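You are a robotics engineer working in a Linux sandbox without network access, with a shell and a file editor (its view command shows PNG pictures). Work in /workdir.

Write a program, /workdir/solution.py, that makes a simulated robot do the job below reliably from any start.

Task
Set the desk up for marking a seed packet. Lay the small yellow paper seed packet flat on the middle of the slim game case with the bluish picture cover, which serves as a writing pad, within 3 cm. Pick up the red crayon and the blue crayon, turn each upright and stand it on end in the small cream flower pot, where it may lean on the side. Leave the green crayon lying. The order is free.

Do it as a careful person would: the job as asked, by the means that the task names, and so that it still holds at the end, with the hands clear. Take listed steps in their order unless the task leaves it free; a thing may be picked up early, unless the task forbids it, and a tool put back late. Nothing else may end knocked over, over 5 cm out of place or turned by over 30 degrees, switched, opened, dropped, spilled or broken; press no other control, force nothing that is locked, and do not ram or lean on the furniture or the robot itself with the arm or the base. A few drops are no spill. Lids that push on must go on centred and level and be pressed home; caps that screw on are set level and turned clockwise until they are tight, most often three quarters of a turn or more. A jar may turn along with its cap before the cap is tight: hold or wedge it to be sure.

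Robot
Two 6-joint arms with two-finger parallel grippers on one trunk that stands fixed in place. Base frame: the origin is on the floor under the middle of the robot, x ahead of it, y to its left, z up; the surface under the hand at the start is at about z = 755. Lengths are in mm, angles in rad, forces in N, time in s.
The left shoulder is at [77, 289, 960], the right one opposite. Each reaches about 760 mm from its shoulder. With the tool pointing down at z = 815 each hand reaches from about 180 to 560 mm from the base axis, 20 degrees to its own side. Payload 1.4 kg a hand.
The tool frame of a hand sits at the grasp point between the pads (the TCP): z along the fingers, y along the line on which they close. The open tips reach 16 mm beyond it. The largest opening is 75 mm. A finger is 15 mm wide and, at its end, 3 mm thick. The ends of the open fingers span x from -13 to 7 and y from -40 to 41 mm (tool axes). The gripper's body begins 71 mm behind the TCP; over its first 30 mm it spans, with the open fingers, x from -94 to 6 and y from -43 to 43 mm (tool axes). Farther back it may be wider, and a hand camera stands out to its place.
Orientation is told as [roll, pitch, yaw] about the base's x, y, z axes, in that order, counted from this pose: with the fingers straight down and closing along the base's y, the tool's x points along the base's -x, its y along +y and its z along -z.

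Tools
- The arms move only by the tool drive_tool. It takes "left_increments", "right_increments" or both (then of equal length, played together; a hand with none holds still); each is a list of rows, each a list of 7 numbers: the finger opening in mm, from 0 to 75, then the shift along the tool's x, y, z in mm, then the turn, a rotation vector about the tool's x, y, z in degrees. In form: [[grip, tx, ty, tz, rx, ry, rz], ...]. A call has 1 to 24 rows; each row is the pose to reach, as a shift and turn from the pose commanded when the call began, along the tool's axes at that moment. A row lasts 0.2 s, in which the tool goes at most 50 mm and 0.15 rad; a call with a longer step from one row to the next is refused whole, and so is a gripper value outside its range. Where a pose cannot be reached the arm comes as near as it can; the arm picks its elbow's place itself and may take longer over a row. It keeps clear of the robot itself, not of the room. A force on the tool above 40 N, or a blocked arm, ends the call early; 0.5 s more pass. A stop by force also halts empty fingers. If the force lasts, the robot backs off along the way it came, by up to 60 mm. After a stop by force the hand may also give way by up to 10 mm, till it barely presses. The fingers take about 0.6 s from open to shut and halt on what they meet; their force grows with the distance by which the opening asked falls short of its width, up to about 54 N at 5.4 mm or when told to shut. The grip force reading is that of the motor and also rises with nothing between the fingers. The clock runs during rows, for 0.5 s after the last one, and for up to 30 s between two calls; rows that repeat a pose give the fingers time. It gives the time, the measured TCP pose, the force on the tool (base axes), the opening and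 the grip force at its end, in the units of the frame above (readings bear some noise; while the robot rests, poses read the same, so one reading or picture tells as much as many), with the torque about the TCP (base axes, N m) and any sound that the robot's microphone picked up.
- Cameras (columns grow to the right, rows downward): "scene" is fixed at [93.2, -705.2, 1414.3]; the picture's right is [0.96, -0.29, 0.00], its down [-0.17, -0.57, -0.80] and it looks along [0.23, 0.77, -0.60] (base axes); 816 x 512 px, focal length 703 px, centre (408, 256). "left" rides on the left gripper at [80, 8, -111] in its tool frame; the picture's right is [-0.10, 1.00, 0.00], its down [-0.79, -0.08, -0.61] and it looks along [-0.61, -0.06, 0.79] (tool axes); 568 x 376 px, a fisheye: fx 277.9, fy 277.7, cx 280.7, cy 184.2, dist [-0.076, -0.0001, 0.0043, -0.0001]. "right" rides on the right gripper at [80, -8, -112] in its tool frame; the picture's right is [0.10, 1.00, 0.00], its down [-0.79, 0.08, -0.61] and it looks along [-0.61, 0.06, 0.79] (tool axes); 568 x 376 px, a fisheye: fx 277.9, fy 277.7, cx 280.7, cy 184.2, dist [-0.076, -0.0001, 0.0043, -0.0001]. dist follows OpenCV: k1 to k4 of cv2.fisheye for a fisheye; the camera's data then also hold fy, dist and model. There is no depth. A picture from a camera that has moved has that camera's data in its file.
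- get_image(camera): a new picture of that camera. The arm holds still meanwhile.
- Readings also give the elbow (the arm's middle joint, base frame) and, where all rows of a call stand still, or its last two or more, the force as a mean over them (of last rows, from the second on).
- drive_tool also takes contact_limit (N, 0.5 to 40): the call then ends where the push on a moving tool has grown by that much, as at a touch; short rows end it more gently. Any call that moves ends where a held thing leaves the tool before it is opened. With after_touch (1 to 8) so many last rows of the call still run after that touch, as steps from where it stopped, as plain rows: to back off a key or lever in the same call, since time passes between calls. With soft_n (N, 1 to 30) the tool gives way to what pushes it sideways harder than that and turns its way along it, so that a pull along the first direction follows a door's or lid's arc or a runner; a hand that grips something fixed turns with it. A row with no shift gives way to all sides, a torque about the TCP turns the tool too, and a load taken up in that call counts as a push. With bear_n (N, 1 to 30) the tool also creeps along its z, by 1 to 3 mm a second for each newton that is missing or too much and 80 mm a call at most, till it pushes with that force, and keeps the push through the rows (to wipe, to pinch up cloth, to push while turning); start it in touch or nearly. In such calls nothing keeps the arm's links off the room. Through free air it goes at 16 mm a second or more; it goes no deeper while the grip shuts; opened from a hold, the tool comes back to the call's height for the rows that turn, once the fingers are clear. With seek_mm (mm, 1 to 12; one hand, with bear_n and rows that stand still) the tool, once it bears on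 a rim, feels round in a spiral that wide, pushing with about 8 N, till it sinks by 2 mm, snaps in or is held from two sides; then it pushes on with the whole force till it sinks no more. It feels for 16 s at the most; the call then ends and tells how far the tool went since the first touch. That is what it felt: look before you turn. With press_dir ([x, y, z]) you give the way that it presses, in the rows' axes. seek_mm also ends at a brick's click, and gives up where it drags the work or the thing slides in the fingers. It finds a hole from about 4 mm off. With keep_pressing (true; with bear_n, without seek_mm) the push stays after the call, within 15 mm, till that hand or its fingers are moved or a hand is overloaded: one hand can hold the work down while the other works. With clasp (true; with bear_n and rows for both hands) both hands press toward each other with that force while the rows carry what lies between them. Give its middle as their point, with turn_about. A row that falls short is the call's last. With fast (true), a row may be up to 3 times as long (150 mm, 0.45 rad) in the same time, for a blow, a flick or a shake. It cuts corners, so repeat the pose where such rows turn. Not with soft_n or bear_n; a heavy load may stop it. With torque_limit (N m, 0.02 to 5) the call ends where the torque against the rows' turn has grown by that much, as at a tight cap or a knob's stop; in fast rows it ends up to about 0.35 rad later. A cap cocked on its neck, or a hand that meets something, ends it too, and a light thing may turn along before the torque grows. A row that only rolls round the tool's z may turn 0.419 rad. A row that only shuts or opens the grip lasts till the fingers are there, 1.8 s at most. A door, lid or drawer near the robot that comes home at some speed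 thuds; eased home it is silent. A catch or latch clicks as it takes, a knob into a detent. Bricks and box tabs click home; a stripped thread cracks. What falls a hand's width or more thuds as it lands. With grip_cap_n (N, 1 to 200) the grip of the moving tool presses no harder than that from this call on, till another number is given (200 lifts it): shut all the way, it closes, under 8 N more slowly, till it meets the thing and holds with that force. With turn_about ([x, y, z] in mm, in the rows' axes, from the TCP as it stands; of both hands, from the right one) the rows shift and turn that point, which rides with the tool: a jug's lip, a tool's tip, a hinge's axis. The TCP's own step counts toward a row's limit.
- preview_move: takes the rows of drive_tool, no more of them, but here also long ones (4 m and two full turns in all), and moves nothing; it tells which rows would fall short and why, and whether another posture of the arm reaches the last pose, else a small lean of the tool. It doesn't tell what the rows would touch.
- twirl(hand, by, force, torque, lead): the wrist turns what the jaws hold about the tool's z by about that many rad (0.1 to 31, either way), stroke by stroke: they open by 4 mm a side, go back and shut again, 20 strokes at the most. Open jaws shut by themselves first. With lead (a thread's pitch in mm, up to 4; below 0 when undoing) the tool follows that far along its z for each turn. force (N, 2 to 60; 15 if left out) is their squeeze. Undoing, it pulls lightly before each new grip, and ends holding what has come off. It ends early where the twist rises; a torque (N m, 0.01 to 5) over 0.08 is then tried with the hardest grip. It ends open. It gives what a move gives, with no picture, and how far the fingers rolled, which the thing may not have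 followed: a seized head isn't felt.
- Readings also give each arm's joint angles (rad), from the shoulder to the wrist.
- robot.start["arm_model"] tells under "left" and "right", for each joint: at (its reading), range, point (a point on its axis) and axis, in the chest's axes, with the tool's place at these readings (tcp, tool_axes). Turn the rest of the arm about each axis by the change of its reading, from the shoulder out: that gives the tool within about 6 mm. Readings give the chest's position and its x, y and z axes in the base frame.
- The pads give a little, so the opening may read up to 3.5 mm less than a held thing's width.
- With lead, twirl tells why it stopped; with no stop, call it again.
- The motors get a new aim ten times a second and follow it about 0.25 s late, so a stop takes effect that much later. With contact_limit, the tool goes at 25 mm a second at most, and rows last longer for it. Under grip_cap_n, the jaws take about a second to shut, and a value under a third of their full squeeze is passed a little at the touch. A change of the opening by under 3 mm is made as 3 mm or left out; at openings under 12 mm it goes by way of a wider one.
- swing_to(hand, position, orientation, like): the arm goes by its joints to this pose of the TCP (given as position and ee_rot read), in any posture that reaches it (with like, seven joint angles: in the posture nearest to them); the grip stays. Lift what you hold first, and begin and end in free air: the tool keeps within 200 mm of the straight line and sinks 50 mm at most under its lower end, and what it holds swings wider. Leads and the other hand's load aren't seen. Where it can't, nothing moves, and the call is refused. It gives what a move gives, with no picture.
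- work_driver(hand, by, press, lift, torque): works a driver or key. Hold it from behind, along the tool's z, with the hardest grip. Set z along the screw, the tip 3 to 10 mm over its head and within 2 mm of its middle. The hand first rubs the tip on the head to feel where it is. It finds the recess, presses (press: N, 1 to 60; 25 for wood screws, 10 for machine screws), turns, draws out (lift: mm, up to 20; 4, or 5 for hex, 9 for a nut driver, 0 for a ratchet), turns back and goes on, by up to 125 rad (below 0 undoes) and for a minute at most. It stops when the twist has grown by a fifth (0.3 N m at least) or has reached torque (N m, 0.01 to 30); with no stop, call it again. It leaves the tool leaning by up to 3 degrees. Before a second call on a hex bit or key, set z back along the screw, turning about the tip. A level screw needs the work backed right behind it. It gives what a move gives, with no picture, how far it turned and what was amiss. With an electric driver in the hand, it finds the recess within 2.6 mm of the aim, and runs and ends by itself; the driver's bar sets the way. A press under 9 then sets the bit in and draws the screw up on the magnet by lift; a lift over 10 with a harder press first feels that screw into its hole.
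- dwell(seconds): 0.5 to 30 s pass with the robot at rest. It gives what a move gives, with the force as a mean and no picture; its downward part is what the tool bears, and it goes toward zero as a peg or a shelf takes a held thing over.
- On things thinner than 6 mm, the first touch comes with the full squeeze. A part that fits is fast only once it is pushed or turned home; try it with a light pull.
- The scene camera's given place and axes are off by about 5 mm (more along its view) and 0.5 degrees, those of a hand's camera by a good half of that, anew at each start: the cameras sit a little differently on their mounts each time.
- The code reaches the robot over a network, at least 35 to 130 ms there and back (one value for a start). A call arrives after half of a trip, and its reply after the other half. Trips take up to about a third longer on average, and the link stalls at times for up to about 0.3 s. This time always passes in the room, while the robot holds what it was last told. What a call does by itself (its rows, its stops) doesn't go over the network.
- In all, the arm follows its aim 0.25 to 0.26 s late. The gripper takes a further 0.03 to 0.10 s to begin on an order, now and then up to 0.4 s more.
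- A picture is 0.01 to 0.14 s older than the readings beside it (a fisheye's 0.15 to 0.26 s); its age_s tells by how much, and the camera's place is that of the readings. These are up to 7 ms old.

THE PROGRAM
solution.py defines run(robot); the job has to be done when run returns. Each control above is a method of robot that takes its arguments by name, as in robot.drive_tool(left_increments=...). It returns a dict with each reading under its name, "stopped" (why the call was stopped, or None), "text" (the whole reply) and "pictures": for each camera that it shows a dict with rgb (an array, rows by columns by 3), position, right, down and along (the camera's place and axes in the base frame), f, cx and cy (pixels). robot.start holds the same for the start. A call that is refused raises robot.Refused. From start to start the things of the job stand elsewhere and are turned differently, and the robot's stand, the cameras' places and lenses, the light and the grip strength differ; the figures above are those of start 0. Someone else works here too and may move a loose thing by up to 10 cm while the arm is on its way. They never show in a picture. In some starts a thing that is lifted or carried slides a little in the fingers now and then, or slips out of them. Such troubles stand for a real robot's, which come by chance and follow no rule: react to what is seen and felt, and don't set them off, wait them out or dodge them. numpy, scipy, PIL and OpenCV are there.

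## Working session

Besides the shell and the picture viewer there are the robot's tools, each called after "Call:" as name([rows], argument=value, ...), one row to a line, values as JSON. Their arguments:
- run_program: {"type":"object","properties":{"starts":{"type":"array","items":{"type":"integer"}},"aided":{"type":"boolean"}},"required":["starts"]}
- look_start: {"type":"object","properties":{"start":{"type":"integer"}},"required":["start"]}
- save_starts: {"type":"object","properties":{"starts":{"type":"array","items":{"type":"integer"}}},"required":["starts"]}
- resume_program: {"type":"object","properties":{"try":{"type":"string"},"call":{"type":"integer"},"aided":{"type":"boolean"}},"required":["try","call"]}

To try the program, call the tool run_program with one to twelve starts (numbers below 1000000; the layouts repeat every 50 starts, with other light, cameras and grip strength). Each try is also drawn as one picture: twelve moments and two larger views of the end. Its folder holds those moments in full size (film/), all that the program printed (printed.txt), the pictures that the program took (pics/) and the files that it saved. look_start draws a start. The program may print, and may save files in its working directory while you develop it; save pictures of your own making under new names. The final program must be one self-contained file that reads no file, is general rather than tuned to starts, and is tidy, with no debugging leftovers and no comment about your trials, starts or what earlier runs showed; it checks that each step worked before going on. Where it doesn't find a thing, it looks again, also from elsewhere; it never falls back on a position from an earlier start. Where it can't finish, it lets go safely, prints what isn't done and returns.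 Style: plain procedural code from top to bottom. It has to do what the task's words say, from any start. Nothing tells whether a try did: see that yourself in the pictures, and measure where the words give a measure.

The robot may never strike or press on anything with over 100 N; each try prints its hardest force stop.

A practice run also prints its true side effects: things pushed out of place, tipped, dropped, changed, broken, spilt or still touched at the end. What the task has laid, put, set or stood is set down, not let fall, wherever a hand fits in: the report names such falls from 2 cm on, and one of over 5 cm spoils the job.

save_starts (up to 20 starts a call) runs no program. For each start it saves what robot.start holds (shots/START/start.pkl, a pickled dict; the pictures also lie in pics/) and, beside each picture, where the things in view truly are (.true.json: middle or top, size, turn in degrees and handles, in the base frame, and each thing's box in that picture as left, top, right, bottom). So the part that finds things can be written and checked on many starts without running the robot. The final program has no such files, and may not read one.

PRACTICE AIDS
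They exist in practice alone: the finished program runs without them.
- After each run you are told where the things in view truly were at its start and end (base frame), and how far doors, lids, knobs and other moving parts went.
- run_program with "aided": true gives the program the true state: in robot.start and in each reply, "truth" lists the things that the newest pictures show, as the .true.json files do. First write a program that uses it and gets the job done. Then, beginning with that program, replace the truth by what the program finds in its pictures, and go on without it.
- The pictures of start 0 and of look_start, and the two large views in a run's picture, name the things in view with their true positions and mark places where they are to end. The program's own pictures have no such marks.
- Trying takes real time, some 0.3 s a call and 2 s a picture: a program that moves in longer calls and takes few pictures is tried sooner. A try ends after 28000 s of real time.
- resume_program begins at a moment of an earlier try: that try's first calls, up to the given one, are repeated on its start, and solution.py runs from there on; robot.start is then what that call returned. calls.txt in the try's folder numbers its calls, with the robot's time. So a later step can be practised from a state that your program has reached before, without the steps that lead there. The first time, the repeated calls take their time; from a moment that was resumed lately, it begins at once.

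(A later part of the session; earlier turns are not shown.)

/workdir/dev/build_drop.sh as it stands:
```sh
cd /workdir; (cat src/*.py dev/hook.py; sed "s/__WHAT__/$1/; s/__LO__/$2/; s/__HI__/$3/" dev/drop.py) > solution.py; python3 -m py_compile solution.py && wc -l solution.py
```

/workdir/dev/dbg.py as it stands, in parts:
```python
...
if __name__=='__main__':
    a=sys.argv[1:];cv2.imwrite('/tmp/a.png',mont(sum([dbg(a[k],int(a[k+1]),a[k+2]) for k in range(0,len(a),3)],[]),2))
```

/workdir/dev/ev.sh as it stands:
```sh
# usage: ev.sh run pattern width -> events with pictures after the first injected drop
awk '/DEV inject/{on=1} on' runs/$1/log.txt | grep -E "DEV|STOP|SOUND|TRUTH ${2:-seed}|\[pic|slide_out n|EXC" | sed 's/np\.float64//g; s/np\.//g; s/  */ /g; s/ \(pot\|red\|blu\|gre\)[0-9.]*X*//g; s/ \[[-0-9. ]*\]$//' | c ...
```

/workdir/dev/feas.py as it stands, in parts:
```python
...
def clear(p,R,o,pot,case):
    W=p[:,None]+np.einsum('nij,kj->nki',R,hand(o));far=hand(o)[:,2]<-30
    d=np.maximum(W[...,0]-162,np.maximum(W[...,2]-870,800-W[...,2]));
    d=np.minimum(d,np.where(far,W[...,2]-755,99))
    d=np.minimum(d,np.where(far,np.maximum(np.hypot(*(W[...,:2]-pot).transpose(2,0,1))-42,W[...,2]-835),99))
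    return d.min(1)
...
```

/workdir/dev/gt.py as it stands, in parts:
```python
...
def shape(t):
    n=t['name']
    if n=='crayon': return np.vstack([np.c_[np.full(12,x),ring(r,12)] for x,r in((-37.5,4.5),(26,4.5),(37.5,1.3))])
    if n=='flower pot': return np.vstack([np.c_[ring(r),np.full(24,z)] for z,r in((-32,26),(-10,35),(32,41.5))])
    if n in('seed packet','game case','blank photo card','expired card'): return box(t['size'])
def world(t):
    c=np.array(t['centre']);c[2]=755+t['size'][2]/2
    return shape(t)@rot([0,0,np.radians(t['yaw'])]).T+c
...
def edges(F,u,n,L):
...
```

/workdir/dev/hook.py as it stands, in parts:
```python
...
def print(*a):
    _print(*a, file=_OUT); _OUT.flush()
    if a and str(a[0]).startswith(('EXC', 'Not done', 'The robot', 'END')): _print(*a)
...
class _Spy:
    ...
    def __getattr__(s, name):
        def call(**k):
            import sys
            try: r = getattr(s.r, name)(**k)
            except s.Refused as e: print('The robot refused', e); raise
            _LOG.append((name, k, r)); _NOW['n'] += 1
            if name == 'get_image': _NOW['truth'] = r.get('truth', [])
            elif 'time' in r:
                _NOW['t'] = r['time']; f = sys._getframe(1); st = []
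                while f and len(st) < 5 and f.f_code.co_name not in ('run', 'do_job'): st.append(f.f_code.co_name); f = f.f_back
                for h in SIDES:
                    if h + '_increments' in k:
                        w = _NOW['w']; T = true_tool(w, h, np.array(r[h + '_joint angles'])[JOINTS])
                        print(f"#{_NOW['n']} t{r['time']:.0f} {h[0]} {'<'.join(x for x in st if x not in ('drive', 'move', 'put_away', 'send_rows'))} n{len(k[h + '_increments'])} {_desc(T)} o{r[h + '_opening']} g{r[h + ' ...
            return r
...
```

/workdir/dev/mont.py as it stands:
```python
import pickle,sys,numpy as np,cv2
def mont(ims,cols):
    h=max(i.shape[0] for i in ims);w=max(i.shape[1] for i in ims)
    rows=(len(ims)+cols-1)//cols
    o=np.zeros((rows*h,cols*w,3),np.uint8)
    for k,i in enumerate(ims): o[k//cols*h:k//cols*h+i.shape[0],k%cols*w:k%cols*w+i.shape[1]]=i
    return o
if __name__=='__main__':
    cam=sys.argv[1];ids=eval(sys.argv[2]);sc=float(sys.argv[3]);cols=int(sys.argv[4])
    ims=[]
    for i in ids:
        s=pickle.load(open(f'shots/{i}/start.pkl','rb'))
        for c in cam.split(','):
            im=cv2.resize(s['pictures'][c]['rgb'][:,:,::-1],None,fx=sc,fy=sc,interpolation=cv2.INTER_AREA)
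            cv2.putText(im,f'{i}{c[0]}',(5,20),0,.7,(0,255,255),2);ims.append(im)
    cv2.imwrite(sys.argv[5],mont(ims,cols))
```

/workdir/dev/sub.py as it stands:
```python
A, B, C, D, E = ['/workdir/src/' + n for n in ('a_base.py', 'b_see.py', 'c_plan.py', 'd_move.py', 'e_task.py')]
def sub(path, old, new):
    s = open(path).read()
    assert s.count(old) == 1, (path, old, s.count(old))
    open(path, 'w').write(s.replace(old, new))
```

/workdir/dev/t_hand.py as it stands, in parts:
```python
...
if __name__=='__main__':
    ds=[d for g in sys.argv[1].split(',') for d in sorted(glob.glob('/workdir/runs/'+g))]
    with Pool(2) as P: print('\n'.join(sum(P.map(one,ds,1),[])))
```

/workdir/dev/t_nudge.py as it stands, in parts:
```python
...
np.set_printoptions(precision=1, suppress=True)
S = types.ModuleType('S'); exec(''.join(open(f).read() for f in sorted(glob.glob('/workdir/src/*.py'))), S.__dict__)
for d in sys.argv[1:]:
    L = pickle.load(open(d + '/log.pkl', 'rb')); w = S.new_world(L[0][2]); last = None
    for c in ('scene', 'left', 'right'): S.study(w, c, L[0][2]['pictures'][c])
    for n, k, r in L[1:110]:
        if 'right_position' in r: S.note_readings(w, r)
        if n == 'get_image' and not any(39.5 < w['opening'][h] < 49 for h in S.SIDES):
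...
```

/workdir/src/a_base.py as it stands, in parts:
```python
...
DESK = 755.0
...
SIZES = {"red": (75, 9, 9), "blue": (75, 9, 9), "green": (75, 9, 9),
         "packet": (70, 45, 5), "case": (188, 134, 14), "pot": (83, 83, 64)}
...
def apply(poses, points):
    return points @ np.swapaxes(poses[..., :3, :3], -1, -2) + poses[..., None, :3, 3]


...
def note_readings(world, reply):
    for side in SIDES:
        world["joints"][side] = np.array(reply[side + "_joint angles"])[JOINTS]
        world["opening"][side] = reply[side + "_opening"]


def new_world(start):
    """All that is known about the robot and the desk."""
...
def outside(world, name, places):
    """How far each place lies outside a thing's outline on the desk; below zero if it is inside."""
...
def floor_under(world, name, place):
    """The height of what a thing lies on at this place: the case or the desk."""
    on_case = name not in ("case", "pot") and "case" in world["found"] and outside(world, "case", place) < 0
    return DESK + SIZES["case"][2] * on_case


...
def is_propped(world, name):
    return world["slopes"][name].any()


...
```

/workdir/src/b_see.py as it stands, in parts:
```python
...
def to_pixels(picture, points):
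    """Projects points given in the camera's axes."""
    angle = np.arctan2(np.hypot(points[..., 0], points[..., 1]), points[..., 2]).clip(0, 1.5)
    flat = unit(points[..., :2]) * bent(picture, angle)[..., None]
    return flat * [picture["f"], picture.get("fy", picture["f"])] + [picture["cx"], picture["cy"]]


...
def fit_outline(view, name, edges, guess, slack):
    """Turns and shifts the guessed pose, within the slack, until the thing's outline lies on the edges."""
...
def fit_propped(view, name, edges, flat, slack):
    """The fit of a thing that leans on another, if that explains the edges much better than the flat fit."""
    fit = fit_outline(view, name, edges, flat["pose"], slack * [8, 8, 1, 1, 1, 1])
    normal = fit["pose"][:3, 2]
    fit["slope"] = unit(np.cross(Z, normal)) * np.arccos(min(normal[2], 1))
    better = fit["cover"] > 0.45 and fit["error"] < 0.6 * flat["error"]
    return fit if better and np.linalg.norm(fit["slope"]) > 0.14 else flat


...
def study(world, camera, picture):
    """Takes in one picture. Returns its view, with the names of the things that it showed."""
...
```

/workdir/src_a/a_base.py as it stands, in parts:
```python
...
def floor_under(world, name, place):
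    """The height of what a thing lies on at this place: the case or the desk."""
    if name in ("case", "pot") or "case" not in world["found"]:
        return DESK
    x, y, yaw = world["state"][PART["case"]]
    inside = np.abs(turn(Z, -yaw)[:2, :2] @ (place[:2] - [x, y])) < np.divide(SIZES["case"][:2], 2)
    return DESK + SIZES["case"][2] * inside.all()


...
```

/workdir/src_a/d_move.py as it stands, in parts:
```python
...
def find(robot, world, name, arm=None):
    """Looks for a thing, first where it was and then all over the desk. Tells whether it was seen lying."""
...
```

```bash
cd /workdir && sed -i 's/|\\\[pic|slide_out n|EXC/|\\[pic|EXC/' dev/ev.sh && sh dev/ev.sh 024_start94 | grep -v "DEV lay\|touch" | cut -c1-230 | awk 'NR<9 || /drop packet outside 22/{on=1} NR==9{on=0} on' | head -26; echo; sh dev/ev.sh 024_start92 | head -14 | cut -c1-330; echo; sh dev/ev.sh 024_start98 | head -12 | cut -c1-230
```

```text
DEV inject drop packet outside 12 [13] s pac0.96^16 cas1.02 cost 0 {'packet'} ;
 TRUTH seed packet (468.0, -106.0, 768.0) 170.0 16
DEV plan packet right True 0.3 [14] r cas0.56 cost 2; [15] s pac0.78^16 cas1.06 cost -0 {'packet'} ;
DEV plan packet right True 0.7 [16] r pac1.08^15 cost 2; [17] r pac1.08^15 cost 1;
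 TRUTH seed packet (468.0, -110.0, 784.0) 170.0 16 [19] s cas0.86 cost -0 ; [20] s cas1.01 cost -1 ;
 TRUTH seed packet (577.0, -93.0, 811.0) 91.0 1 [21] r cas0.69 cost 1; [22] r cas0.70 cost 1;
 TRUTH seed packet (577.0, -98.0, 790.0) 90.0 1
DEV inject drop packet outside 22 [42] s pac1.11^12 cas0.92 cost 4 {'packet'} ;
 TRUTH seed packet (518.0, 2.0, 767.0) 77.0 15
DEV plan packet right True 0.8 [43] r cas0.35 cost 3; [44] s pac1.10^12 cas0.71 cost 8 {'packet'} ;
DEV plan packet right True 1.0 [45] r cas0.31 cost 2; [46] s pac1.12^12 cas0.77 cost 7 {'packet'} ;
DEV plan packet right True 2.3 [47] r cas0.35 cost 1; [48] s pac1.10^12 cas0.72 cost 7 {'packet'} ;
DEV plan packet right True 2.5 [49] r cas0.31 cost 2; [50] s pac1.12^12 cas0.77 cost 8 {'packet'} ;
DEV plan packet right True 3.8 [51] r cas0.35 cost -1; [52] s pac1.09^12 cas0.72 cost 7 {'packet'} ;
DEV plan packet right True 4.0 [53] r cas0.31 cost 10; [54] s pac1.12^12 cas0.77 cost 8 {'packet'} ;
DEV plan packet right True 5.3 [55] r cas0.35 cost 2; [56] s pac1.08^12 cas0.72 cost 8 {'packet'} ;
DEV plan packet right True 5.5 [57] r cas0.31 cost 2; [58] s pac1.12^12 cas0.76 cost 7 {'packet'} ;
DEV plan packet right True 6.8 [59] r cas0.35 cost 1; [60] s pac1.09^12 cas0.71 cost 7 {'packet'} ;
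DEV plan packet right True 7.0 [61] r cas0.31 cost 3; [62] s pac1.12^12 cas0.77 cost 7 {'packet'} ;
DEV plan packet right True 8.3 [63] r cas0.34 cost 2; [64] s pac1.08^12 cas0.71 cost 7 {'packet'} ;
DEV result packet FAILED 12


DEV inject drop packet outside 9 [7] s pac0.99^13 cas0.58 cost 17 {'packet'} ;
 TRUTH seed packet (473.0, 53.0, 768.0) 132.0 15
DEV plan packet left True 0.6 [8] l cas0.68 cost 2; [9] s pac0.86^14 cas0.44 cost -2 {'packet'} ;
DEV plan packet right True 1.4 [10] r cas0.69 cost 5; [11] s cost 1 ; [12] l pac1.08^16 cas0.56 cost 4 {'packet'};
DEV plan packet left True 1.0 [13] l cas0.72 cost 3; [14] s pac0.96^14 cost 1 {'packet'} ;
DEV plan packet left True 1.6 [15] l cas0.58 cost 0; [16] s pac0.80^13 cas0.43 cost -5 {'packet'} ;
DEV plan packet right True 1.7 [17] r cas0.36 cost 17; [18] s cost 3 ; [19] l pac1.07^15 cas0.56 cost 1 {'packet'};
DEV plan packet right True 2.4 [20] r cas0.37 cost 3; [21] s cost 3 ; [22] l pac1.08^15 cas0.57 cost 2 {'packet'};
DEV plan packet left False 2.7 [23] l pac1.05^14 cas0.47 cost 2; [24] l pac1.04^14 cost 1;
DEV touch above 1.1 aside 0.6
DEV touch above 1.0 aside 3.3 [25] l cost 0;
 TRUTH seed packet (474.0, 57.0, 788.0) 132.0 16 [26] l cas0.49 cost 13;
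 TRUTH seed packet (421.0, 34.0, 794.0) -151.0 3


DEV inject drop packet outside 10 [7] s pac0.87 cas0.83 cost -0 {'packet'} ;
 TRUTH seed packet (427.0, -52.0, 771.0) 79.0 0
DEV plan packet right True 6.1
DEV slide 4.1 slope 0 [8] r pac1.05 cas0.62 cost 15 {'packet'}; [9] r pac1.07 cas0.62 cost 14; [10] r pac0.94 cas0.68 cost 10 {'packet'};
DEV plan packet right True 6.2
DEV slide 8.8 slope 0 [11] r pac1.06 cas0.53 cost 8; [12] r pac1.02 cas0.50 cost 24 {'packet'}; [13] r pac1.01 cas0.50 cost 8 {'packet'};
DEV plan packet right True 6.3
DEV slide 8.8 slope 0 [14] r pac1.08 cas0.63 cost 17 {'packet'}; [15] r pac1.09 cas0.52 cost 19;
DEV touch above 9.4 aside 0.9 [16] r cas0.48X cost 0;
 TRUTH seed packet (427.0, -52.0, 792.0) 79.0 1 [17] s cas0.79 cost 12 ; [18] s cas0.66 cost 9 ;
 TRUTH seed packet (518.0, -75.0, 813.0) 136.0 2 [19] r cas0.57 cost 5; [20] r cas0.59 cost 2;
```

```bash
cd /workdir && cat > dev/replay.py <<'EOF'
import sys, pickle, glob, types, numpy as np, cv2
np.set_printoptions(precision=1, suppress=True, linewidth=200)
S = types.ModuleType('S'); exec(''.join(open(f).read() for f in sorted(glob.glob('/workdir/src/*.py'))), S.__dict__)
def replay(d, before=None, after=None, upto=999):
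    """Feeds the logged pictures of a run to study(); skips pictures with something held."""
    L = pickle.load(open(glob.glob('/workdir/runs/' + d)[0] + '/log.pkl', 'rb')); w = S.new_world(L[0][2]); i = 0
    pics = [(c, L[0][2]['pictures'][c], None, L[0][2].get('truth', [])) for c in ('scene', 'left', 'right')]
    last = None
    for n, k, r in L[1:]:
        if 'right_position' in r: last = r
        if n == 'get_image': pics.append((k['camera'], r['pictures'][k['camera']], last, r.get('truth', [])))
    for i, (c, p, r, T) in enumerate(pics[:upto + 1]):
        if r: S.note_readings(w, r)
        held = 'packet' if any(39.5 < w['opening'][h] < 49 for h in S.SIDES) else None
        if held: w['lost'].add(held); w['slopes'][held] = S.FLAT
        w['held'] = held
        if before: before(i, w, c, p)
        v = S.study(w, c, p)
        if after: after(i, w, c, p, v, T)
    return w
EOF
cat > dev/t_why.py <<'EOF'
from replay import *
from mont import mont
O = []; _fp = S.fit_propped; ON = [False]
def fp(view, name, edges, flat, slack):
    fit = S.fit_outline(view, name, edges, flat["pose"], slack * [8, 8, 1, 1, 1, 1])
    if ON[0]: print('   n', len(edges[0]), 'flat', *[f"{k}{flat[k]:.2f}" for k in ('cover', 'share', 'strain', 'error')], 'tilt %.0f' % np.degrees(np.arccos(fit['pose'][2, 2])), *[f"{k}{fit[k]:.2f}" for k in ('cover', 'share', 'strain', 'error')])
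    return _fp(view, name, edges, flat, slack)
S.fit_propped = fp
for d, ids in eval(sys.argv[1]):
    def before(i, w, c, p): ON[0] = i in ids; ON[0] and print(d, i, c)
    def after(i, w, c, p, v, T):
        if i in ids:
            o = p['rgb'][:, :, ::-1].copy(); m = o.copy(); m[v['masks']['packet']] = (255, 0, 255); print('   seen', v['seen'])
            O.extend([cv2.resize(o, (568, 376)), cv2.resize(m, (568, 376))])
    replay(d, before, after, max(ids))
cv2.imwrite('/tmp/a.png', mont(O[::2], 3) if len(sys.argv) < 3 else mont(O, 4))
EOF
cd dev && python3 t_why.py "[('024_start94',[14,43,45]),('024_start92',[8,10,13])]"
```

```text
024_start94 14 right
   n 394 flat cover0.88 share0.59 strain2.21 error784.32 tilt 15 cover0.94 share0.66 strain0.47 error590.39
   seen {'pot', 'case'}
024_start94 43 right
   n 256 flat cover1.07 share1.00 strain5.02 error14.63 tilt 15 cover1.07 share1.00 strain0.03 error11.53
   n 256 flat cover1.07 share1.00 strain5.03 error14.68 tilt 15 cover1.07 share1.00 strain0.03 error11.53
   seen {'blue', 'red', 'green', 'case', 'pot'}
024_start94 45 right
   n 253 flat cover1.06 share1.00 strain5.01 error22.92 tilt 14 cover1.06 share1.00 strain0.01 error20.72
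   n 253 flat cover1.06 share1.00 strain5.02 error23.00 tilt 14 cover1.06 share1.00 strain0.01 error20.72
   seen {'blue', 'red', 'green', 'case', 'pot'}
024_start92 8 left
   n 263 flat cover0.90 share1.00 strain4.74 error23.06 tilt 14 cover0.90 share1.00 strain0.04 error15.63
   n 263 flat cover0.90 share1.00 strain4.75 error22.99 tilt 14 cover0.90 share1.00 strain0.04 error15.63
   seen {'blue', 'case'}
024_start92 10 right
   n 262 flat cover0.94 share1.00 strain4.80 error25.16 tilt 14 cover0.94 share1.00 strain0.05 error17.93
   seen {'blue', 'pot', 'case'}
024_start92 13 left
   n 239 flat cover0.83 share1.00 strain4.75 error19.49 tilt 14 cover0.83 share1.00 strain0.03 error13.94
   seen {'blue', 'case'}
```

View /tmp/a.png

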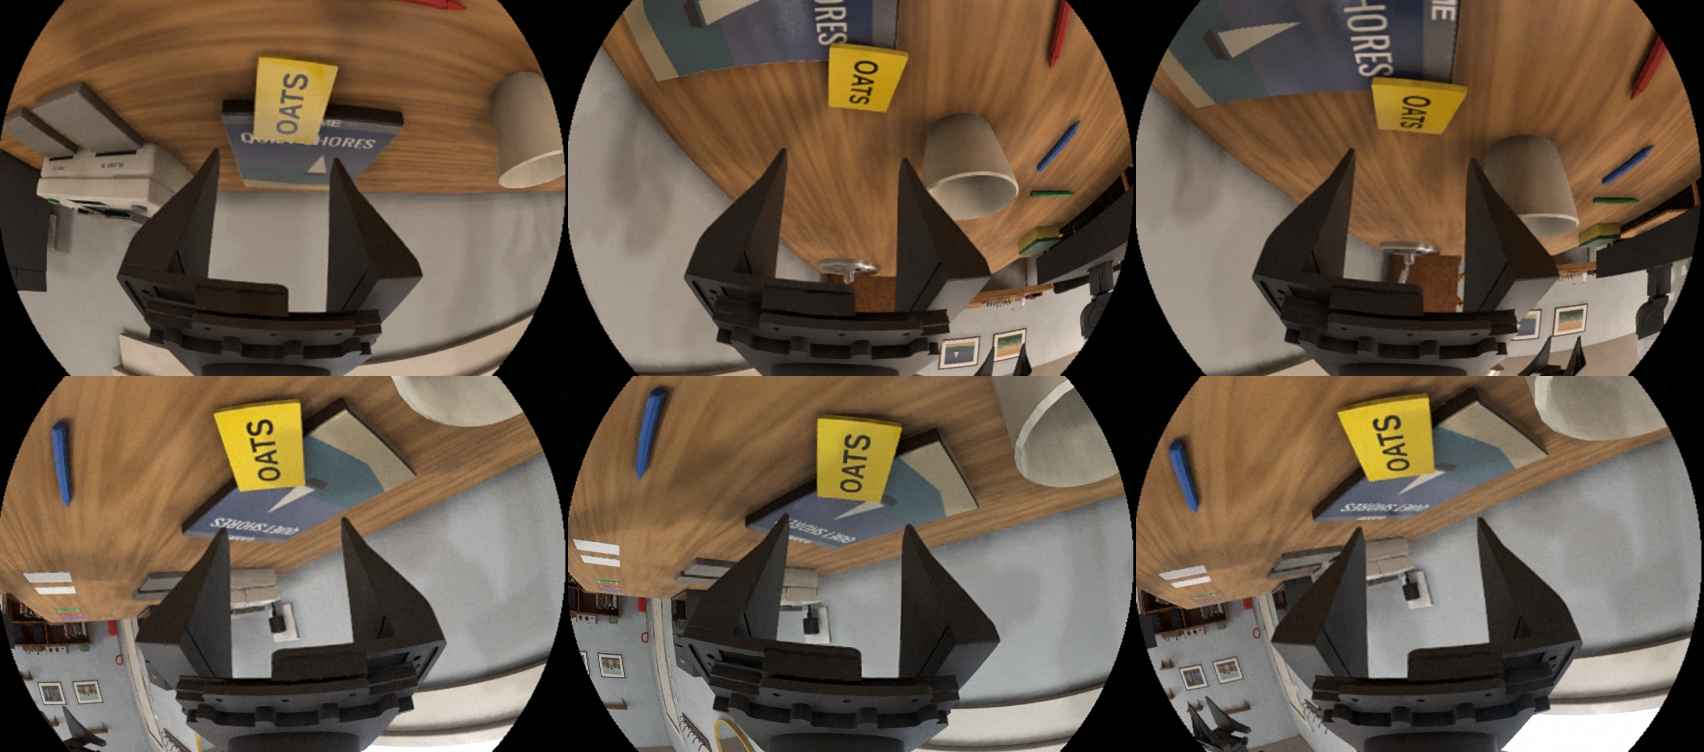

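```bash
cd /workdir/dev && python3 - <<'EOF'
from sub import *
sub(B, '''    better = fit["cover"] > 0.45 and fit["error"] < 0.6 * flat["error"]
    return fit if better and np.linalg.norm(fit["slope"]) > 0.14 else flat
''', '''    gain = flat["strain"] ** 2 + (flat["error"] - fit["error"]) / 4
    return fit if gain > 6 and fit["cover"] > 0.45 and 0.14 < np.linalg.norm(fit["slope"]) < 0.7 else flat
''')
sub(A, '''    on_case = name not in ("case", "pot") and "case" in world["found"] and outside(world, "case", place) < 0
    return DESK + SIZES["case"][2] * on_case
''', '''    if name in ("case", "pot") or "case" not in world["found"]:
        return DESK
    return DESK + SIZES["case"][2] * (outside(world, "case", place) < SIZES[name][1] / 4)
''')
EOF
cat > t_slope.py <<'EOF'
from replay import *
_u = S.update_estimate; SG = {}
def u(w, c, s): SG.clear(); SG.update(s); return _u(w, c, s)
S.update_estimate = u
import collections; cnt = collections.Counter()
for d in sys.argv[1:]:
    def after(i, w, c, p, v, T):
        t = [x for x in T if x['name'] == 'seed packet']
        if not t or w['held']: return
        tilt = min(t[0].get('tilt', 0), 180 - t[0].get('tilt', 0)); truth = 'prop' if tilt > 5 else 'flat'
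        got = 'unseen' if 'packet' not in v['seen'] else 'prop' if S.is_propped(w, 'packet') else 'flat'
        cnt[truth, got, c == 'scene'] += 1
        s = SG.get('packet')
        if got != truth and (got != 'unseen' or truth == 'prop' and c != 'scene'): print(d, i, c, truth, tilt, got, s and f"{s['cover']:.2f} ^{np.degrees(np.linalg.norm(s['slope'])):.0f}")
    replay(d, None, after)
print(sorted(cnt.items()))
EOF
(OMP_NUM_THREADS=1 python3 t_slope.py 024_start91 024_start92 024_start94 024_start98 016_start33 > /tmp/o1.txt 2>&1 & OMP_NUM_THREADS=1 python3 t_slope.py 022_start91 022_start94 023_start92 > /tmp/o2.txt 2>&1; wait); cat /tmp/o1.txt; tail -n 25 /tmp/o2.txt; cd ..; sh dev/build_drop.sh "['red','blue','packet']" -2 18
```

```text
[(('flat', 'flat', False), 96), (('flat', 'flat', True), 13), (('flat', 'unseen', False), 8), (('flat', 'unseen', True), 1), (('prop', 'prop', False), 39), (('prop', 'prop', True), 24), (('prop', 'unseen', True), 4)]
022_start91 12 scene prop 11 flat 0.89 ^0
022_start91 14 scene prop 11 flat 0.86 ^0
022_start91 23 right prop 10 unseen 0.82 ^0
022_start91 24 scene prop 10 flat 0.50 ^0
022_start91 25 right prop 10 flat 0.81 ^0
022_start91 47 right prop 10 unseen 0.75 ^0
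022_start91 48 scene prop 10 flat 0.49 ^0
022_start91 49 right prop 10 flat 0.82 ^0
022_start91 56 scene prop 10 flat 0.54 ^0
022_start94 18 scene prop 13 flat 0.31 ^0
022_start94 19 left prop 13 unseen None
022_start94 25 left prop 13 unseen None
022_start94 30 scene prop 12 flat 0.30 ^0
022_start94 31 left prop 12 unseen None
022_start94 41 right flat 0 prop 1.01 ^9
022_start94 69 right prop 21 unseen None
022_start94 71 left prop 21 unseen None
023_start92 24 right prop 18 unseen None
023_start92 32 right prop 17 unseen 0.62 ^18
023_start92 37 left prop 15 unseen 0.51 ^14
023_start92 42 right prop 17 unseen 0.66 ^18
[(('flat', 'flat', False), 64), (('flat', 'flat', True), 10), (('flat', 'prop', False), 1), (('flat', 'unseen', False), 5), (('flat', 'unseen', True), 3), (('prop', 'flat', False), 2), (('prop', 'flat', True), 7), (('prop', 'prop', False), 78), (('prop', 'prop', True), 10), (('prop', 'unseen', False), 11), (('prop', 'unseen', True), 12)]
1418 solution.py
```

Call:
run_program(starts=[92,94,98,96,99], aided=true)

```text
start 92: the program ran to its end; ended at 239 s after 182 calls; force stops 0; side effects: none; picture: runs/025_start92/film.png
truly, at the start (base frame, mm): seed packet middle [373.0, -101.0, 757.0], turned 167.0 degrees; game case middle [548.0, 5.0, 762.0], turned 84.0 degrees; crayon middle [268.0, 27.0, 759.0], turned 43.0 degrees; old pot top [447.0, 184.0, 759.0], turned -21.0 degrees; crayon middle [352.0, 4.0, 759.0], turned -85.0 degrees; blank photo card middle [300.0, -270.0, 755.0], turned -90.0 degrees; crayon middle [323.0, 180.0, 759.0], turned 180.0 degrees; flower pot middle [447.0, 184.0, 787.0], turned -21.0 degrees; blank photo card middle [300.0, -360.0, 755.0], turned -90.0 degrees; photo printer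 power button middle [610.0, -265.0, 822.0], slid to -0.0 (shut 0.0, open 2.0); small sponge middle [240.0, 370.0, 771.0]; photo printer middle [595.0, -350.0, 787.0], turned -90.0 degrees; printer ribbon lid middle [674.0, -350.0, 831.0], turned to -0.0 degrees (shut 0.0, open 100.0); photo printer print button middle [610.0, -435.0, 822.0], slid to -0.0 (shut 0.0, open 2.0); used ribbon cartridge middle [672.0, -350.0, 810.0], turned -90.0 degrees
truly, at the end (base frame, mm): seed packet middle [557.0, 0.0, 771.0], turned 150.0 degrees; game case middle [551.0, 0.0, 762.0], turned 85.0 degrees; crayon middle [466.0, 174.0, 795.0], turned -30.0 degrees; small sponge middle [240.0, 370.0, 771.0]; blank photo card middle [300.0, -360.0, 755.0], turned -90.0 degrees; blank photo card middle [300.0, -270.0, 755.0], turned -90.0 degrees; expired card middle [300.0, -610.0, 755.0], turned -90.0 degrees; expired card middle [300.0, -700.0, 755.0], turned -82.0 degrees; flower pot middle [447.0, 184.0, 787.0], turned -21.0 degrees; expired card middle [300.0, -790.0, 755.0], turned -74.0 degrees; desk lamp middle [561.0, 630.0, 983.0], turned -90.0 degrees
truly, parts that move: photo printer power button slides from 0 (shut) to 2 (open) mm: -0 at the start, -0 to -0 on the way, -0 at the end; printer ribbon lid turns from 0 (shut) to 100 (open) degrees: -0 at the start, -0 to -0 on the way, -0 at the end; photo printer print button slides from 0 (shut) to 2 (open) mm: -0 at the start, -0 to -0 on the way, -0 at the end; desk lamp switch slides from 0 (shut) to 2 (open) mm: -0 at the start, -0 to -0 on the way, -0 at the end
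END {'red': 2, 'blue': 3, 'packet': 3} failed 1 cpu 18

start 94: the program ran to its end; ended at 735 s after 425 calls; force stops 0; side effects: none; picture: runs/025_start94/film.png
truly, at the start (base frame, mm): seed packet middle [303.0, -171.0, 757.0], turned 168.0 degrees; game case middle [578.0, -98.0, 762.0], turned -6.0 degrees; crayon middle [381.0, -69.0, 759.0], turned 93.0 degrees; old pot top [438.0, 74.0, 759.0], turned 37.0 degrees; crayon middle [323.0, 81.0, 759.0], turned -99.0 degrees; crayon middle [273.0, 180.0, 759.0], turned 180.0 degrees; flower pot middle [438.0, 74.0, 787.0], turned 37.0 degrees; blank photo card middle [250.0, -270.0, 755.0], turned -90.0 degrees; blank photo card middle [250.0, -360.0, 755.0], turned -90.0 degrees; photo printer power button middle [560.0, -265.0, 822.0], slid to -0.0 (shut 0.0, open 2.0); small sponge middle [190.0, 370.0, 771.0]; photo printer middle [545.0, -350.0, 787.0], turned -90.0 degrees; photo printer print button middle [560.0, -435.0, 822.0], slid to -0.0 (shut 0.0, open 2.0); printer ribbon lid middle [624.0, -350.0, 831.0], turned to -0.0 degrees (shut 0.0, open 100.0); used ribbon cartridge middle [622.0, -350.0, 810.0], turned -90.0 degrees
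truly, at the end (base frame, mm): seed packet middle [576.0, -98.0, 771.0], turned -135.0 degrees; game case middle [581.0, -102.0, 762.0], turned -5.0 degrees; crayon middle [460.0, 73.0, 795.0], turned 0.0 degrees; crayon middle [559.0, -36.0, 773.0], turned -159.0 degrees; small sponge middle [190.0, 370.0, 771.0]; blank photo card middle [250.0, -360.0, 755.0], turned -90.0 degrees; blank photo card middle [250.0, -270.0, 755.0], turned -90.0 degrees; expired card middle [250.0, -610.0, 755.0], turned -90.0 degrees; crayon middle [273.0, 180.0, 759.0], turned 180.0 degrees; expired card middle [250.0, -700.0, 755.0], turned -82.0 degrees; photo printer print button middle [560.0, -435.0, 822.0], slid to -0.0 (shut 0.0, open 2.0); desk lamp middle [511.0, 630.0, 983.0], turned -90.0 degrees; photo printer power button middle [560.0, -265.0, 822.0], slid to -0.0 (shut 0.0, open 2.0); photo printer middle [545.0, -350.0, 787.0], turned -90.0 degrees; printer ribbon lid middle [624.0, -350.0, 831.0], turned to -0.0 degrees (shut 0.0, open 100.0); expired card middle [250.0, -790.0, 755.0], turned -74.0 degrees
truly, parts that move: photo printer power button slides from 0 (shut) to 2 (open) mm: -0 at the start, -0 to -0 on the way, -0 at the end; photo printer print button slides from 0 (shut) to 2 (open) mm: -0 at the start, -0 to -0 on the way, -0 at the end; printer ribbon lid turns from 0 (shut) to 100 (open) degrees: -0 at the start, -0 to -0 on the way, -0 at the end; desk lamp switch slides from 0 (shut) to 2 (open) mm: -0 at the start, -0 to -0 on the way, -0 at the end
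END {'red': 3, 'blue': 12, 'packet': 2} failed 0 cpu 68

start 98: the program ran to its end; ended at 226 s after 163 calls; force stops 0; side effects: none; picture: runs/025_start98/film.png
truly, at the start (base frame, mm): seed packet middle [280.0, -119.0, 757.0], turned -70.0 degrees; game case middle [519.0, -80.0, 762.0], turned 175.0 degrees; crayon middle [309.0, 155.0, 759.0], turned -83.0 degrees; old pot top [629.0, 104.0, 759.0], turned -168.0 degrees; crayon middle [362.0, 70.0, 759.0], turned 68.0 degrees; crayon middle [372.0, 230.0, 759.0], turned -180.0 degrees; blank photo card middle [350.0, -220.0, 755.0], turned -90.0 degrees; blank photo card middle [350.0, -310.0, 755.0], turned -90.0 degrees; small sponge middle [290.0, 420.0, 771.0]; flower pot middle [629.0, 104.0, 787.0], turned -168.0 degrees; photo printer power button middle [660.0, -215.0, 822.0], slid to -0.0 (shut 0.0, open 2.0)
truly, at the end (base frame, mm): seed packet middle [527.0, -90.0, 771.0], turned 135.0 degrees; game case middle [525.0, -88.0, 762.0], turned 173.0 degrees; crayon middle [651.0, 105.0, 795.0], turned 0.0 degrees; old pot top [629.0, 104.0, 759.0], turned -169.0 degrees; crayon middle [638.0, 83.0, 795.0], turned -74.0 degrees; small sponge middle [290.0, 420.0, 771.0]; expired card middle [350.0, -560.0, 755.0], turned -90.0 degrees; blank photo card middle [350.0, -310.0, 755.0], turned -90.0 degrees; expired card middle [350.0, -650.0, 755.0], turned -82.0 degrees; crayon middle [372.0, 230.0, 759.0], turned -180.0 degrees; blank photo card middle [350.0, -220.0, 755.0], turned -90.0 degrees; expired card middle [350.0, -740.0, 755.0], turned -74.0 degrees
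truly, parts that move: photo printer power button slides from 0 (shut) to 2 (open) mm: -0 at the start, -0 to -0 on the way, -0 at the end; printer ribbon lid turns from 0 (shut) to 100 (open) degrees: -0 at the start, -0 to -0 on the way, -0 at the end; photo printer print button slides from 0 (shut) to 2 (open) mm: -0 at the start, -0 to -0 on the way, -0 at the end
END {'red': 3, 'blue': 2, 'packet': 2} failed 0 cpu 15

start 96: the program ran to its end; ended at 195 s after 146 calls; force stops 0; side effects: none; picture: runs/025_start96/film.png
truly, at the start (base frame, mm): seed packet middle [312.0, -102.0, 757.0], turned 109.0 degrees; game case middle [609.0, -146.0, 762.0], turned -8.0 degrees; crayon middle [242.0, 29.0, 759.0], turned 99.0 degrees; old pot top [506.0, 80.0, 759.0], turned -124.0 degrees; crayon middle [396.0, 42.0, 759.0], turned -179.0 degrees; crayon middle [373.0, 180.0, 759.0], turned 180.0 degrees; blank photo card middle [350.0, -270.0, 755.0], turned -90.0 degrees; flower pot middle [506.0, 80.0, 787.0], turned -124.0 degrees; blank photo card middle [350.0, -360.0, 755.0], turned -90.0 degrees; small sponge middle [290.0, 370.0, 771.0]; photo printer power button middle [660.0, -265.0, 822.0], slid to -0.0 (shut 0.0, open 2.0); photo printer middle [645.0, -350.0, 787.0], turned -90.0 degrees; photo printer print button middle [660.0, -435.0, 822.0], slid to -0.0 (shut 0.0, open 2.0); printer ribbon lid middle [724.0, -350.0, 831.0], turned to -0.0 degrees (shut 0.0, open 100.0); used ribbon cartridge middle [722.0, -350.0, 810.0], turned -90.0 degrees
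truly, at the end (base frame, mm): seed packet middle [613.0, -140.0, 771.0], turned 16.0 degrees; game case middle [611.0, -136.0, 762.0], turned -8.0 degrees; crayon middle [527.0, 85.0, 795.0], turned 15.0 degrees; old pot top [506.0, 80.0, 759.0], turned -124.0 degrees; crayon middle [507.0, 58.0, 795.0], turned -89.0 degrees; small sponge middle [290.0, 370.0, 771.0]; blank photo card middle [350.0, -360.0, 755.0], turned -90.0 degrees; expired card middle [350.0, -610.0, 755.0], turned -90.0 degrees; blank photo card middle [350.0, -270.0, 755.0], turned -90.0 degrees; expired card middle [350.0, -700.0, 755.0], turned -82.0 degrees; crayon middle [373.0, 180.0, 759.0], turned 180.0 degrees; expired card middle [350.0, -790.0, 755.0], turned -74.0 degrees
truly, parts that move: photo printer power button slides from 0 (shut) to 2 (open) mm: -0 at the start, -0 to -0 on the way, -0 at the end; photo printer print button slides from 0 (shut) to 2 (open) mm: -0 at the start, -0 to -0 on the way, -0 at the end; printer ribbon lid turns from 0 (shut) to 100 (open) degrees: -0 at the start, -0 to -0 on the way, -0 at the end
END {'red': 2, 'blue': 2, 'packet': 2} failed 0 cpu 16

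start 99: the program ran to its end; ended at 310 s after 215 calls; force stops 0; side effects: none; picture: runs/025_start99/film.png
truly, at the start (base frame, mm): seed packet middle [376.0, -60.0, 757.0], turned 50.0 degrees; game case middle [574.0, -109.0, 762.0], turned -9.0 degrees; crayon middle [285.0, -5.0, 759.0], turned 41.0 degrees; old pot top [605.0, 45.0, 759.0], turned -122.0 degrees; crayon middle [391.0, 59.0, 759.0], turned -18.0 degrees; crayon middle [373.0, 180.0, 759.0], turned 180.0 degrees; blank photo card middle [350.0, -270.0, 755.0], turned -90.0 degrees; blank photo card middle [350.0, -360.0, 755.0], turned -90.0 degrees; small sponge middle [290.0, 370.0, 771.0]; flower pot middle [605.0, 45.0, 787.0], turned -122.0 degrees; photo printer power button middle [660.0, -265.0, 822.0], slid to -0.0 (shut 0.0, open 2.0); photo printer middle [645.0, -350.0, 787.0], turned -90.0 degrees; photo printer print button middle [660.0, -435.0, 822.0], slid to -0.0 (shut 0.0, open 2.0); printer ribbon lid middle [724.0, -350.0, 831.0], turned to -0.0 degrees (shut 0.0, open 100.0); used ribbon cartridge middle [722.0, -350.0, 810.0], turned -90.0 degrees
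truly, at the end (base frame, mm): seed packet middle [572.0, -114.0, 771.0], turned 15.0 degrees; game case middle [571.0, -114.0, 762.0], turned -11.0 degrees; crayon middle [625.0, 41.0, 795.0], turned -24.0 degrees; old pot top [603.0, 45.0, 759.0], turned -125.0 degrees; crayon middle [607.0, 24.0, 795.0], turned -85.0 degrees; small sponge middle [290.0, 370.0, 771.0]; blank photo card middle [350.0, -360.0, 755.0], turned -90.0 degrees; expired card middle [350.0, -610.0, 755.0], turned -90.0 degrees; blank photo card middle [350.0, -270.0, 755.0], turned -90.0 degrees; expired card middle [350.0, -700.0, 755.0], turned -82.0 degrees; expired card middle [350.0, -790.0, 755.0], turned -74.0 degrees
truly, parts that move: photo printer power button slides from 0 (shut) to 2 (open) mm: -0 at the start, -0 to -0 on the way, -0 at the end; photo printer print button slides from 0 (shut) to 2 (open) mm: -0 at the start, -0 to -0 on the way, -0 at the end; printer ribbon lid turns from 0 (shut) to 100 (open) degrees: -0 at the start, -0 to -0 on the way, -0 at the end
END {'red': 2, 'blue': 5, 'packet': 2} failed 1 cpu 24
```

```bash
cd /workdir && cat > dev/ev3.py <<'EOF'
import sys, glob, re
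for d in sorted(glob.glob('/workdir/runs/' + sys.argv[1] + '*')):
    print('==', d[-11:], end=''); on = False
    for l in open(d + '/log.txt'):
        l = l.replace('np.float64', '').strip()
        if l.startswith('DEV inject'): on = True; want = l.split()[3]; n = 0; print('\nDROP', want, l.split()[-1], end='')
        elif not on: continue
        elif l.startswith('DEV result'): on = False; print(' =>', *l.split()[3:], end='')
        elif l.startswith('TRUTH ' + ('seed' if want == 'packet' else 'crayon')) and n < 1: n += 1; print('', re.sub(r'\.0\b| (?=-?\d+\.0[,)])', '', l[l.find('('):]), end='')
        elif l.startswith('DEV plan'): print(' |' + l.split()[3][0] + l.split()[-1] + ('' if 'True' in l else 'via'), end='')
        elif l.startswith('DEV slide'): print(' SLIDE', end='')
        elif l.startswith(('DEV touch', 'DEV pot', 'DEV lay')): print('', l.split()[1] + l.split()[3], end='')
        elif 'STOP' in l: print(' STOP', l[l.find('STOP') + 5:][:25], end='')
        elif '<find' in l: print(' f', end='')
        elif 'EXC' in l: print(' EXC', end='')
    print()
EOF
python3 dev/ev3.py 025
```

```text
== 025_start92
DROP red 7 (472,92,759) -114 157 f |l1.3 touch2.7 pot-1.2 => ok 2
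DROP blue 5 (501,130,759) -138 23 f |l4.0via touch1.2 lay-2.3 |l0.0 touch1.9 pot-1.6 => ok 3
DROP packet 4 (486,83,770) -156 18 |l0.6 touch-5.2 touch-6.1 STOP stopped in row 6 (left ha |l0.6 touch0.7 lay-2.4 => ok 3
== 025_start94
DROP red 6 (491,-66,773) -100 23 |r0.9 touch0.1 pot0.3 => ok 3
DROP blue -1 (556,-30,773) -159 23 f f f f f f f f f f f f f f f f f f f f f f f f f f f f f f f f f f f f f f f f f f f f f f f f f f f f f f f f f f f f f f f f f f f f f f f f f f f f f f f f f f f f f f f f f f f f f f f f f f f f f f f f f => FAILED 12
DROP packet 16 (463,-103,767) -72 15 f f |r0.3 touch-3.9 touch-4.7 lay1.7 => ok 2
== 025_start96
DROP packet 16 (513,-208,769) 15 20 |r1.3 touch-1.8 touch-3.6 lay4.6 => ok 2
== 025_start98
DROP red 18 (402,-76,767) -151 76 |l0.4 touch-0.4 lay10.1 |l0.0 touch-1.3 pot0.2 => ok 3
DROP blue 9 (402,-20,759) -136 23 |l0.4 touch-0.6 pot0.5 => ok 2
DROP packet 15 (450,11,767) 132 14 |l0.6 touch-4.7 touch-4.8 lay4.2 => ok 2
== 025_start99
DROP red 4 (440,-80,759) 74 113 |l0.7 touch-2.9 pot-2.2 => ok 2
DROP blue 16 (457,-142,759) -92 23 |r4.0 touch11.9 |l6.6via touch-1.0 STOP stopped in row 4 (left ha f |r2.9via touch2.3 lay2.0 |l0.6 touch0.1 pot-1.1 => ok 5
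DROP packet 17 (474,-19,766) 43 23 |r0.3 touch6.0 touch3.9 lay-1.8 => ok 2
```

```bash
cd /workdir && grep -n "DEV inject\|DEV result" runs/025_start94/log.txt; awk '/inject drop blue/{on=1} on' runs/025_start94/log.txt | grep "\[pic" | head -7 | cut -c1-100; cat > dev/t_blue.py <<'EOF'
from replay import *
from mont import mont
d, ids = sys.argv[1], eval(sys.argv[2]); L = pickle.load(open('/workdir/runs/' + d + '/log.pkl', 'rb')); O = []
def after(i, w, c, p, v, T):
    if i in ids:
        o = p['rgb'][:, :, ::-1].copy(); m = o.copy(); m[v['masks']['bluish']] = (0, 200, 200); m[v['masks']['blue']] = (255, 0, 255)
        u = S.to_pixels(p, S.apply(np.linalg.inv(v['pose']), np.array([eval(sys.argv[3])], float)))[0].astype(int)
        x, y = np.clip(u[0] - 90, 0, o.shape[1] - 180), np.clip(u[1] - 65, 0, o.shape[0] - 130)
        O.extend([cv2.resize(a[y:y + 130, x:x + 180], (432, 312), interpolation=cv2.INTER_CUBIC) for a in (o, m)])
replay(d, None, after, max(ids))
cv2.imwrite('/tmp/a.png', mont(O, 4))
EOF
```

```text
60:DEV inject drop red outside 6
106:DEV result red ok 3
125:DEV inject drop blue outside -1
413:DEV result blue FAILED 12
430:DEV inject drop packet outside 16
485:DEV result packet ok 2
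  [pic 25] s pot0.99 gre1.09 pac1.11 cas1.02 cost 4  
  [pic 26] l pot0.64 gre1.02 cas0.71 cost 4  [-1.5 -1.3  0.4  0.1  0.3  0.5]
  [pic 27] r pot0.91 gre0.86 cas0.47 cost 3  [-0.9 -0.1  1.6 -0.2 -0.1 -0.2]
  [pic 28] l pot0.83 gre1.08 pac0.47 cas0.44 cost 3  [ 0.6  2.1  0.3  0.2 -0.  -0.3]
  [pic 29] r pot0.94 gre0.65 cas0.32 cost 0  [ 2.4 -0.8  0.   0.5  0.3  0.1]
  [pic 30] l gre0.82 pac0.69 cost 1  [ 3.1  1.3  0.7 -0.2 -0.3  0.5]
  [pic 31] r gre0.81 pac1.07 cas0.73 cost 3  [-0.1  1.9 -0.  -0.3 -0.6 -0.4]
```

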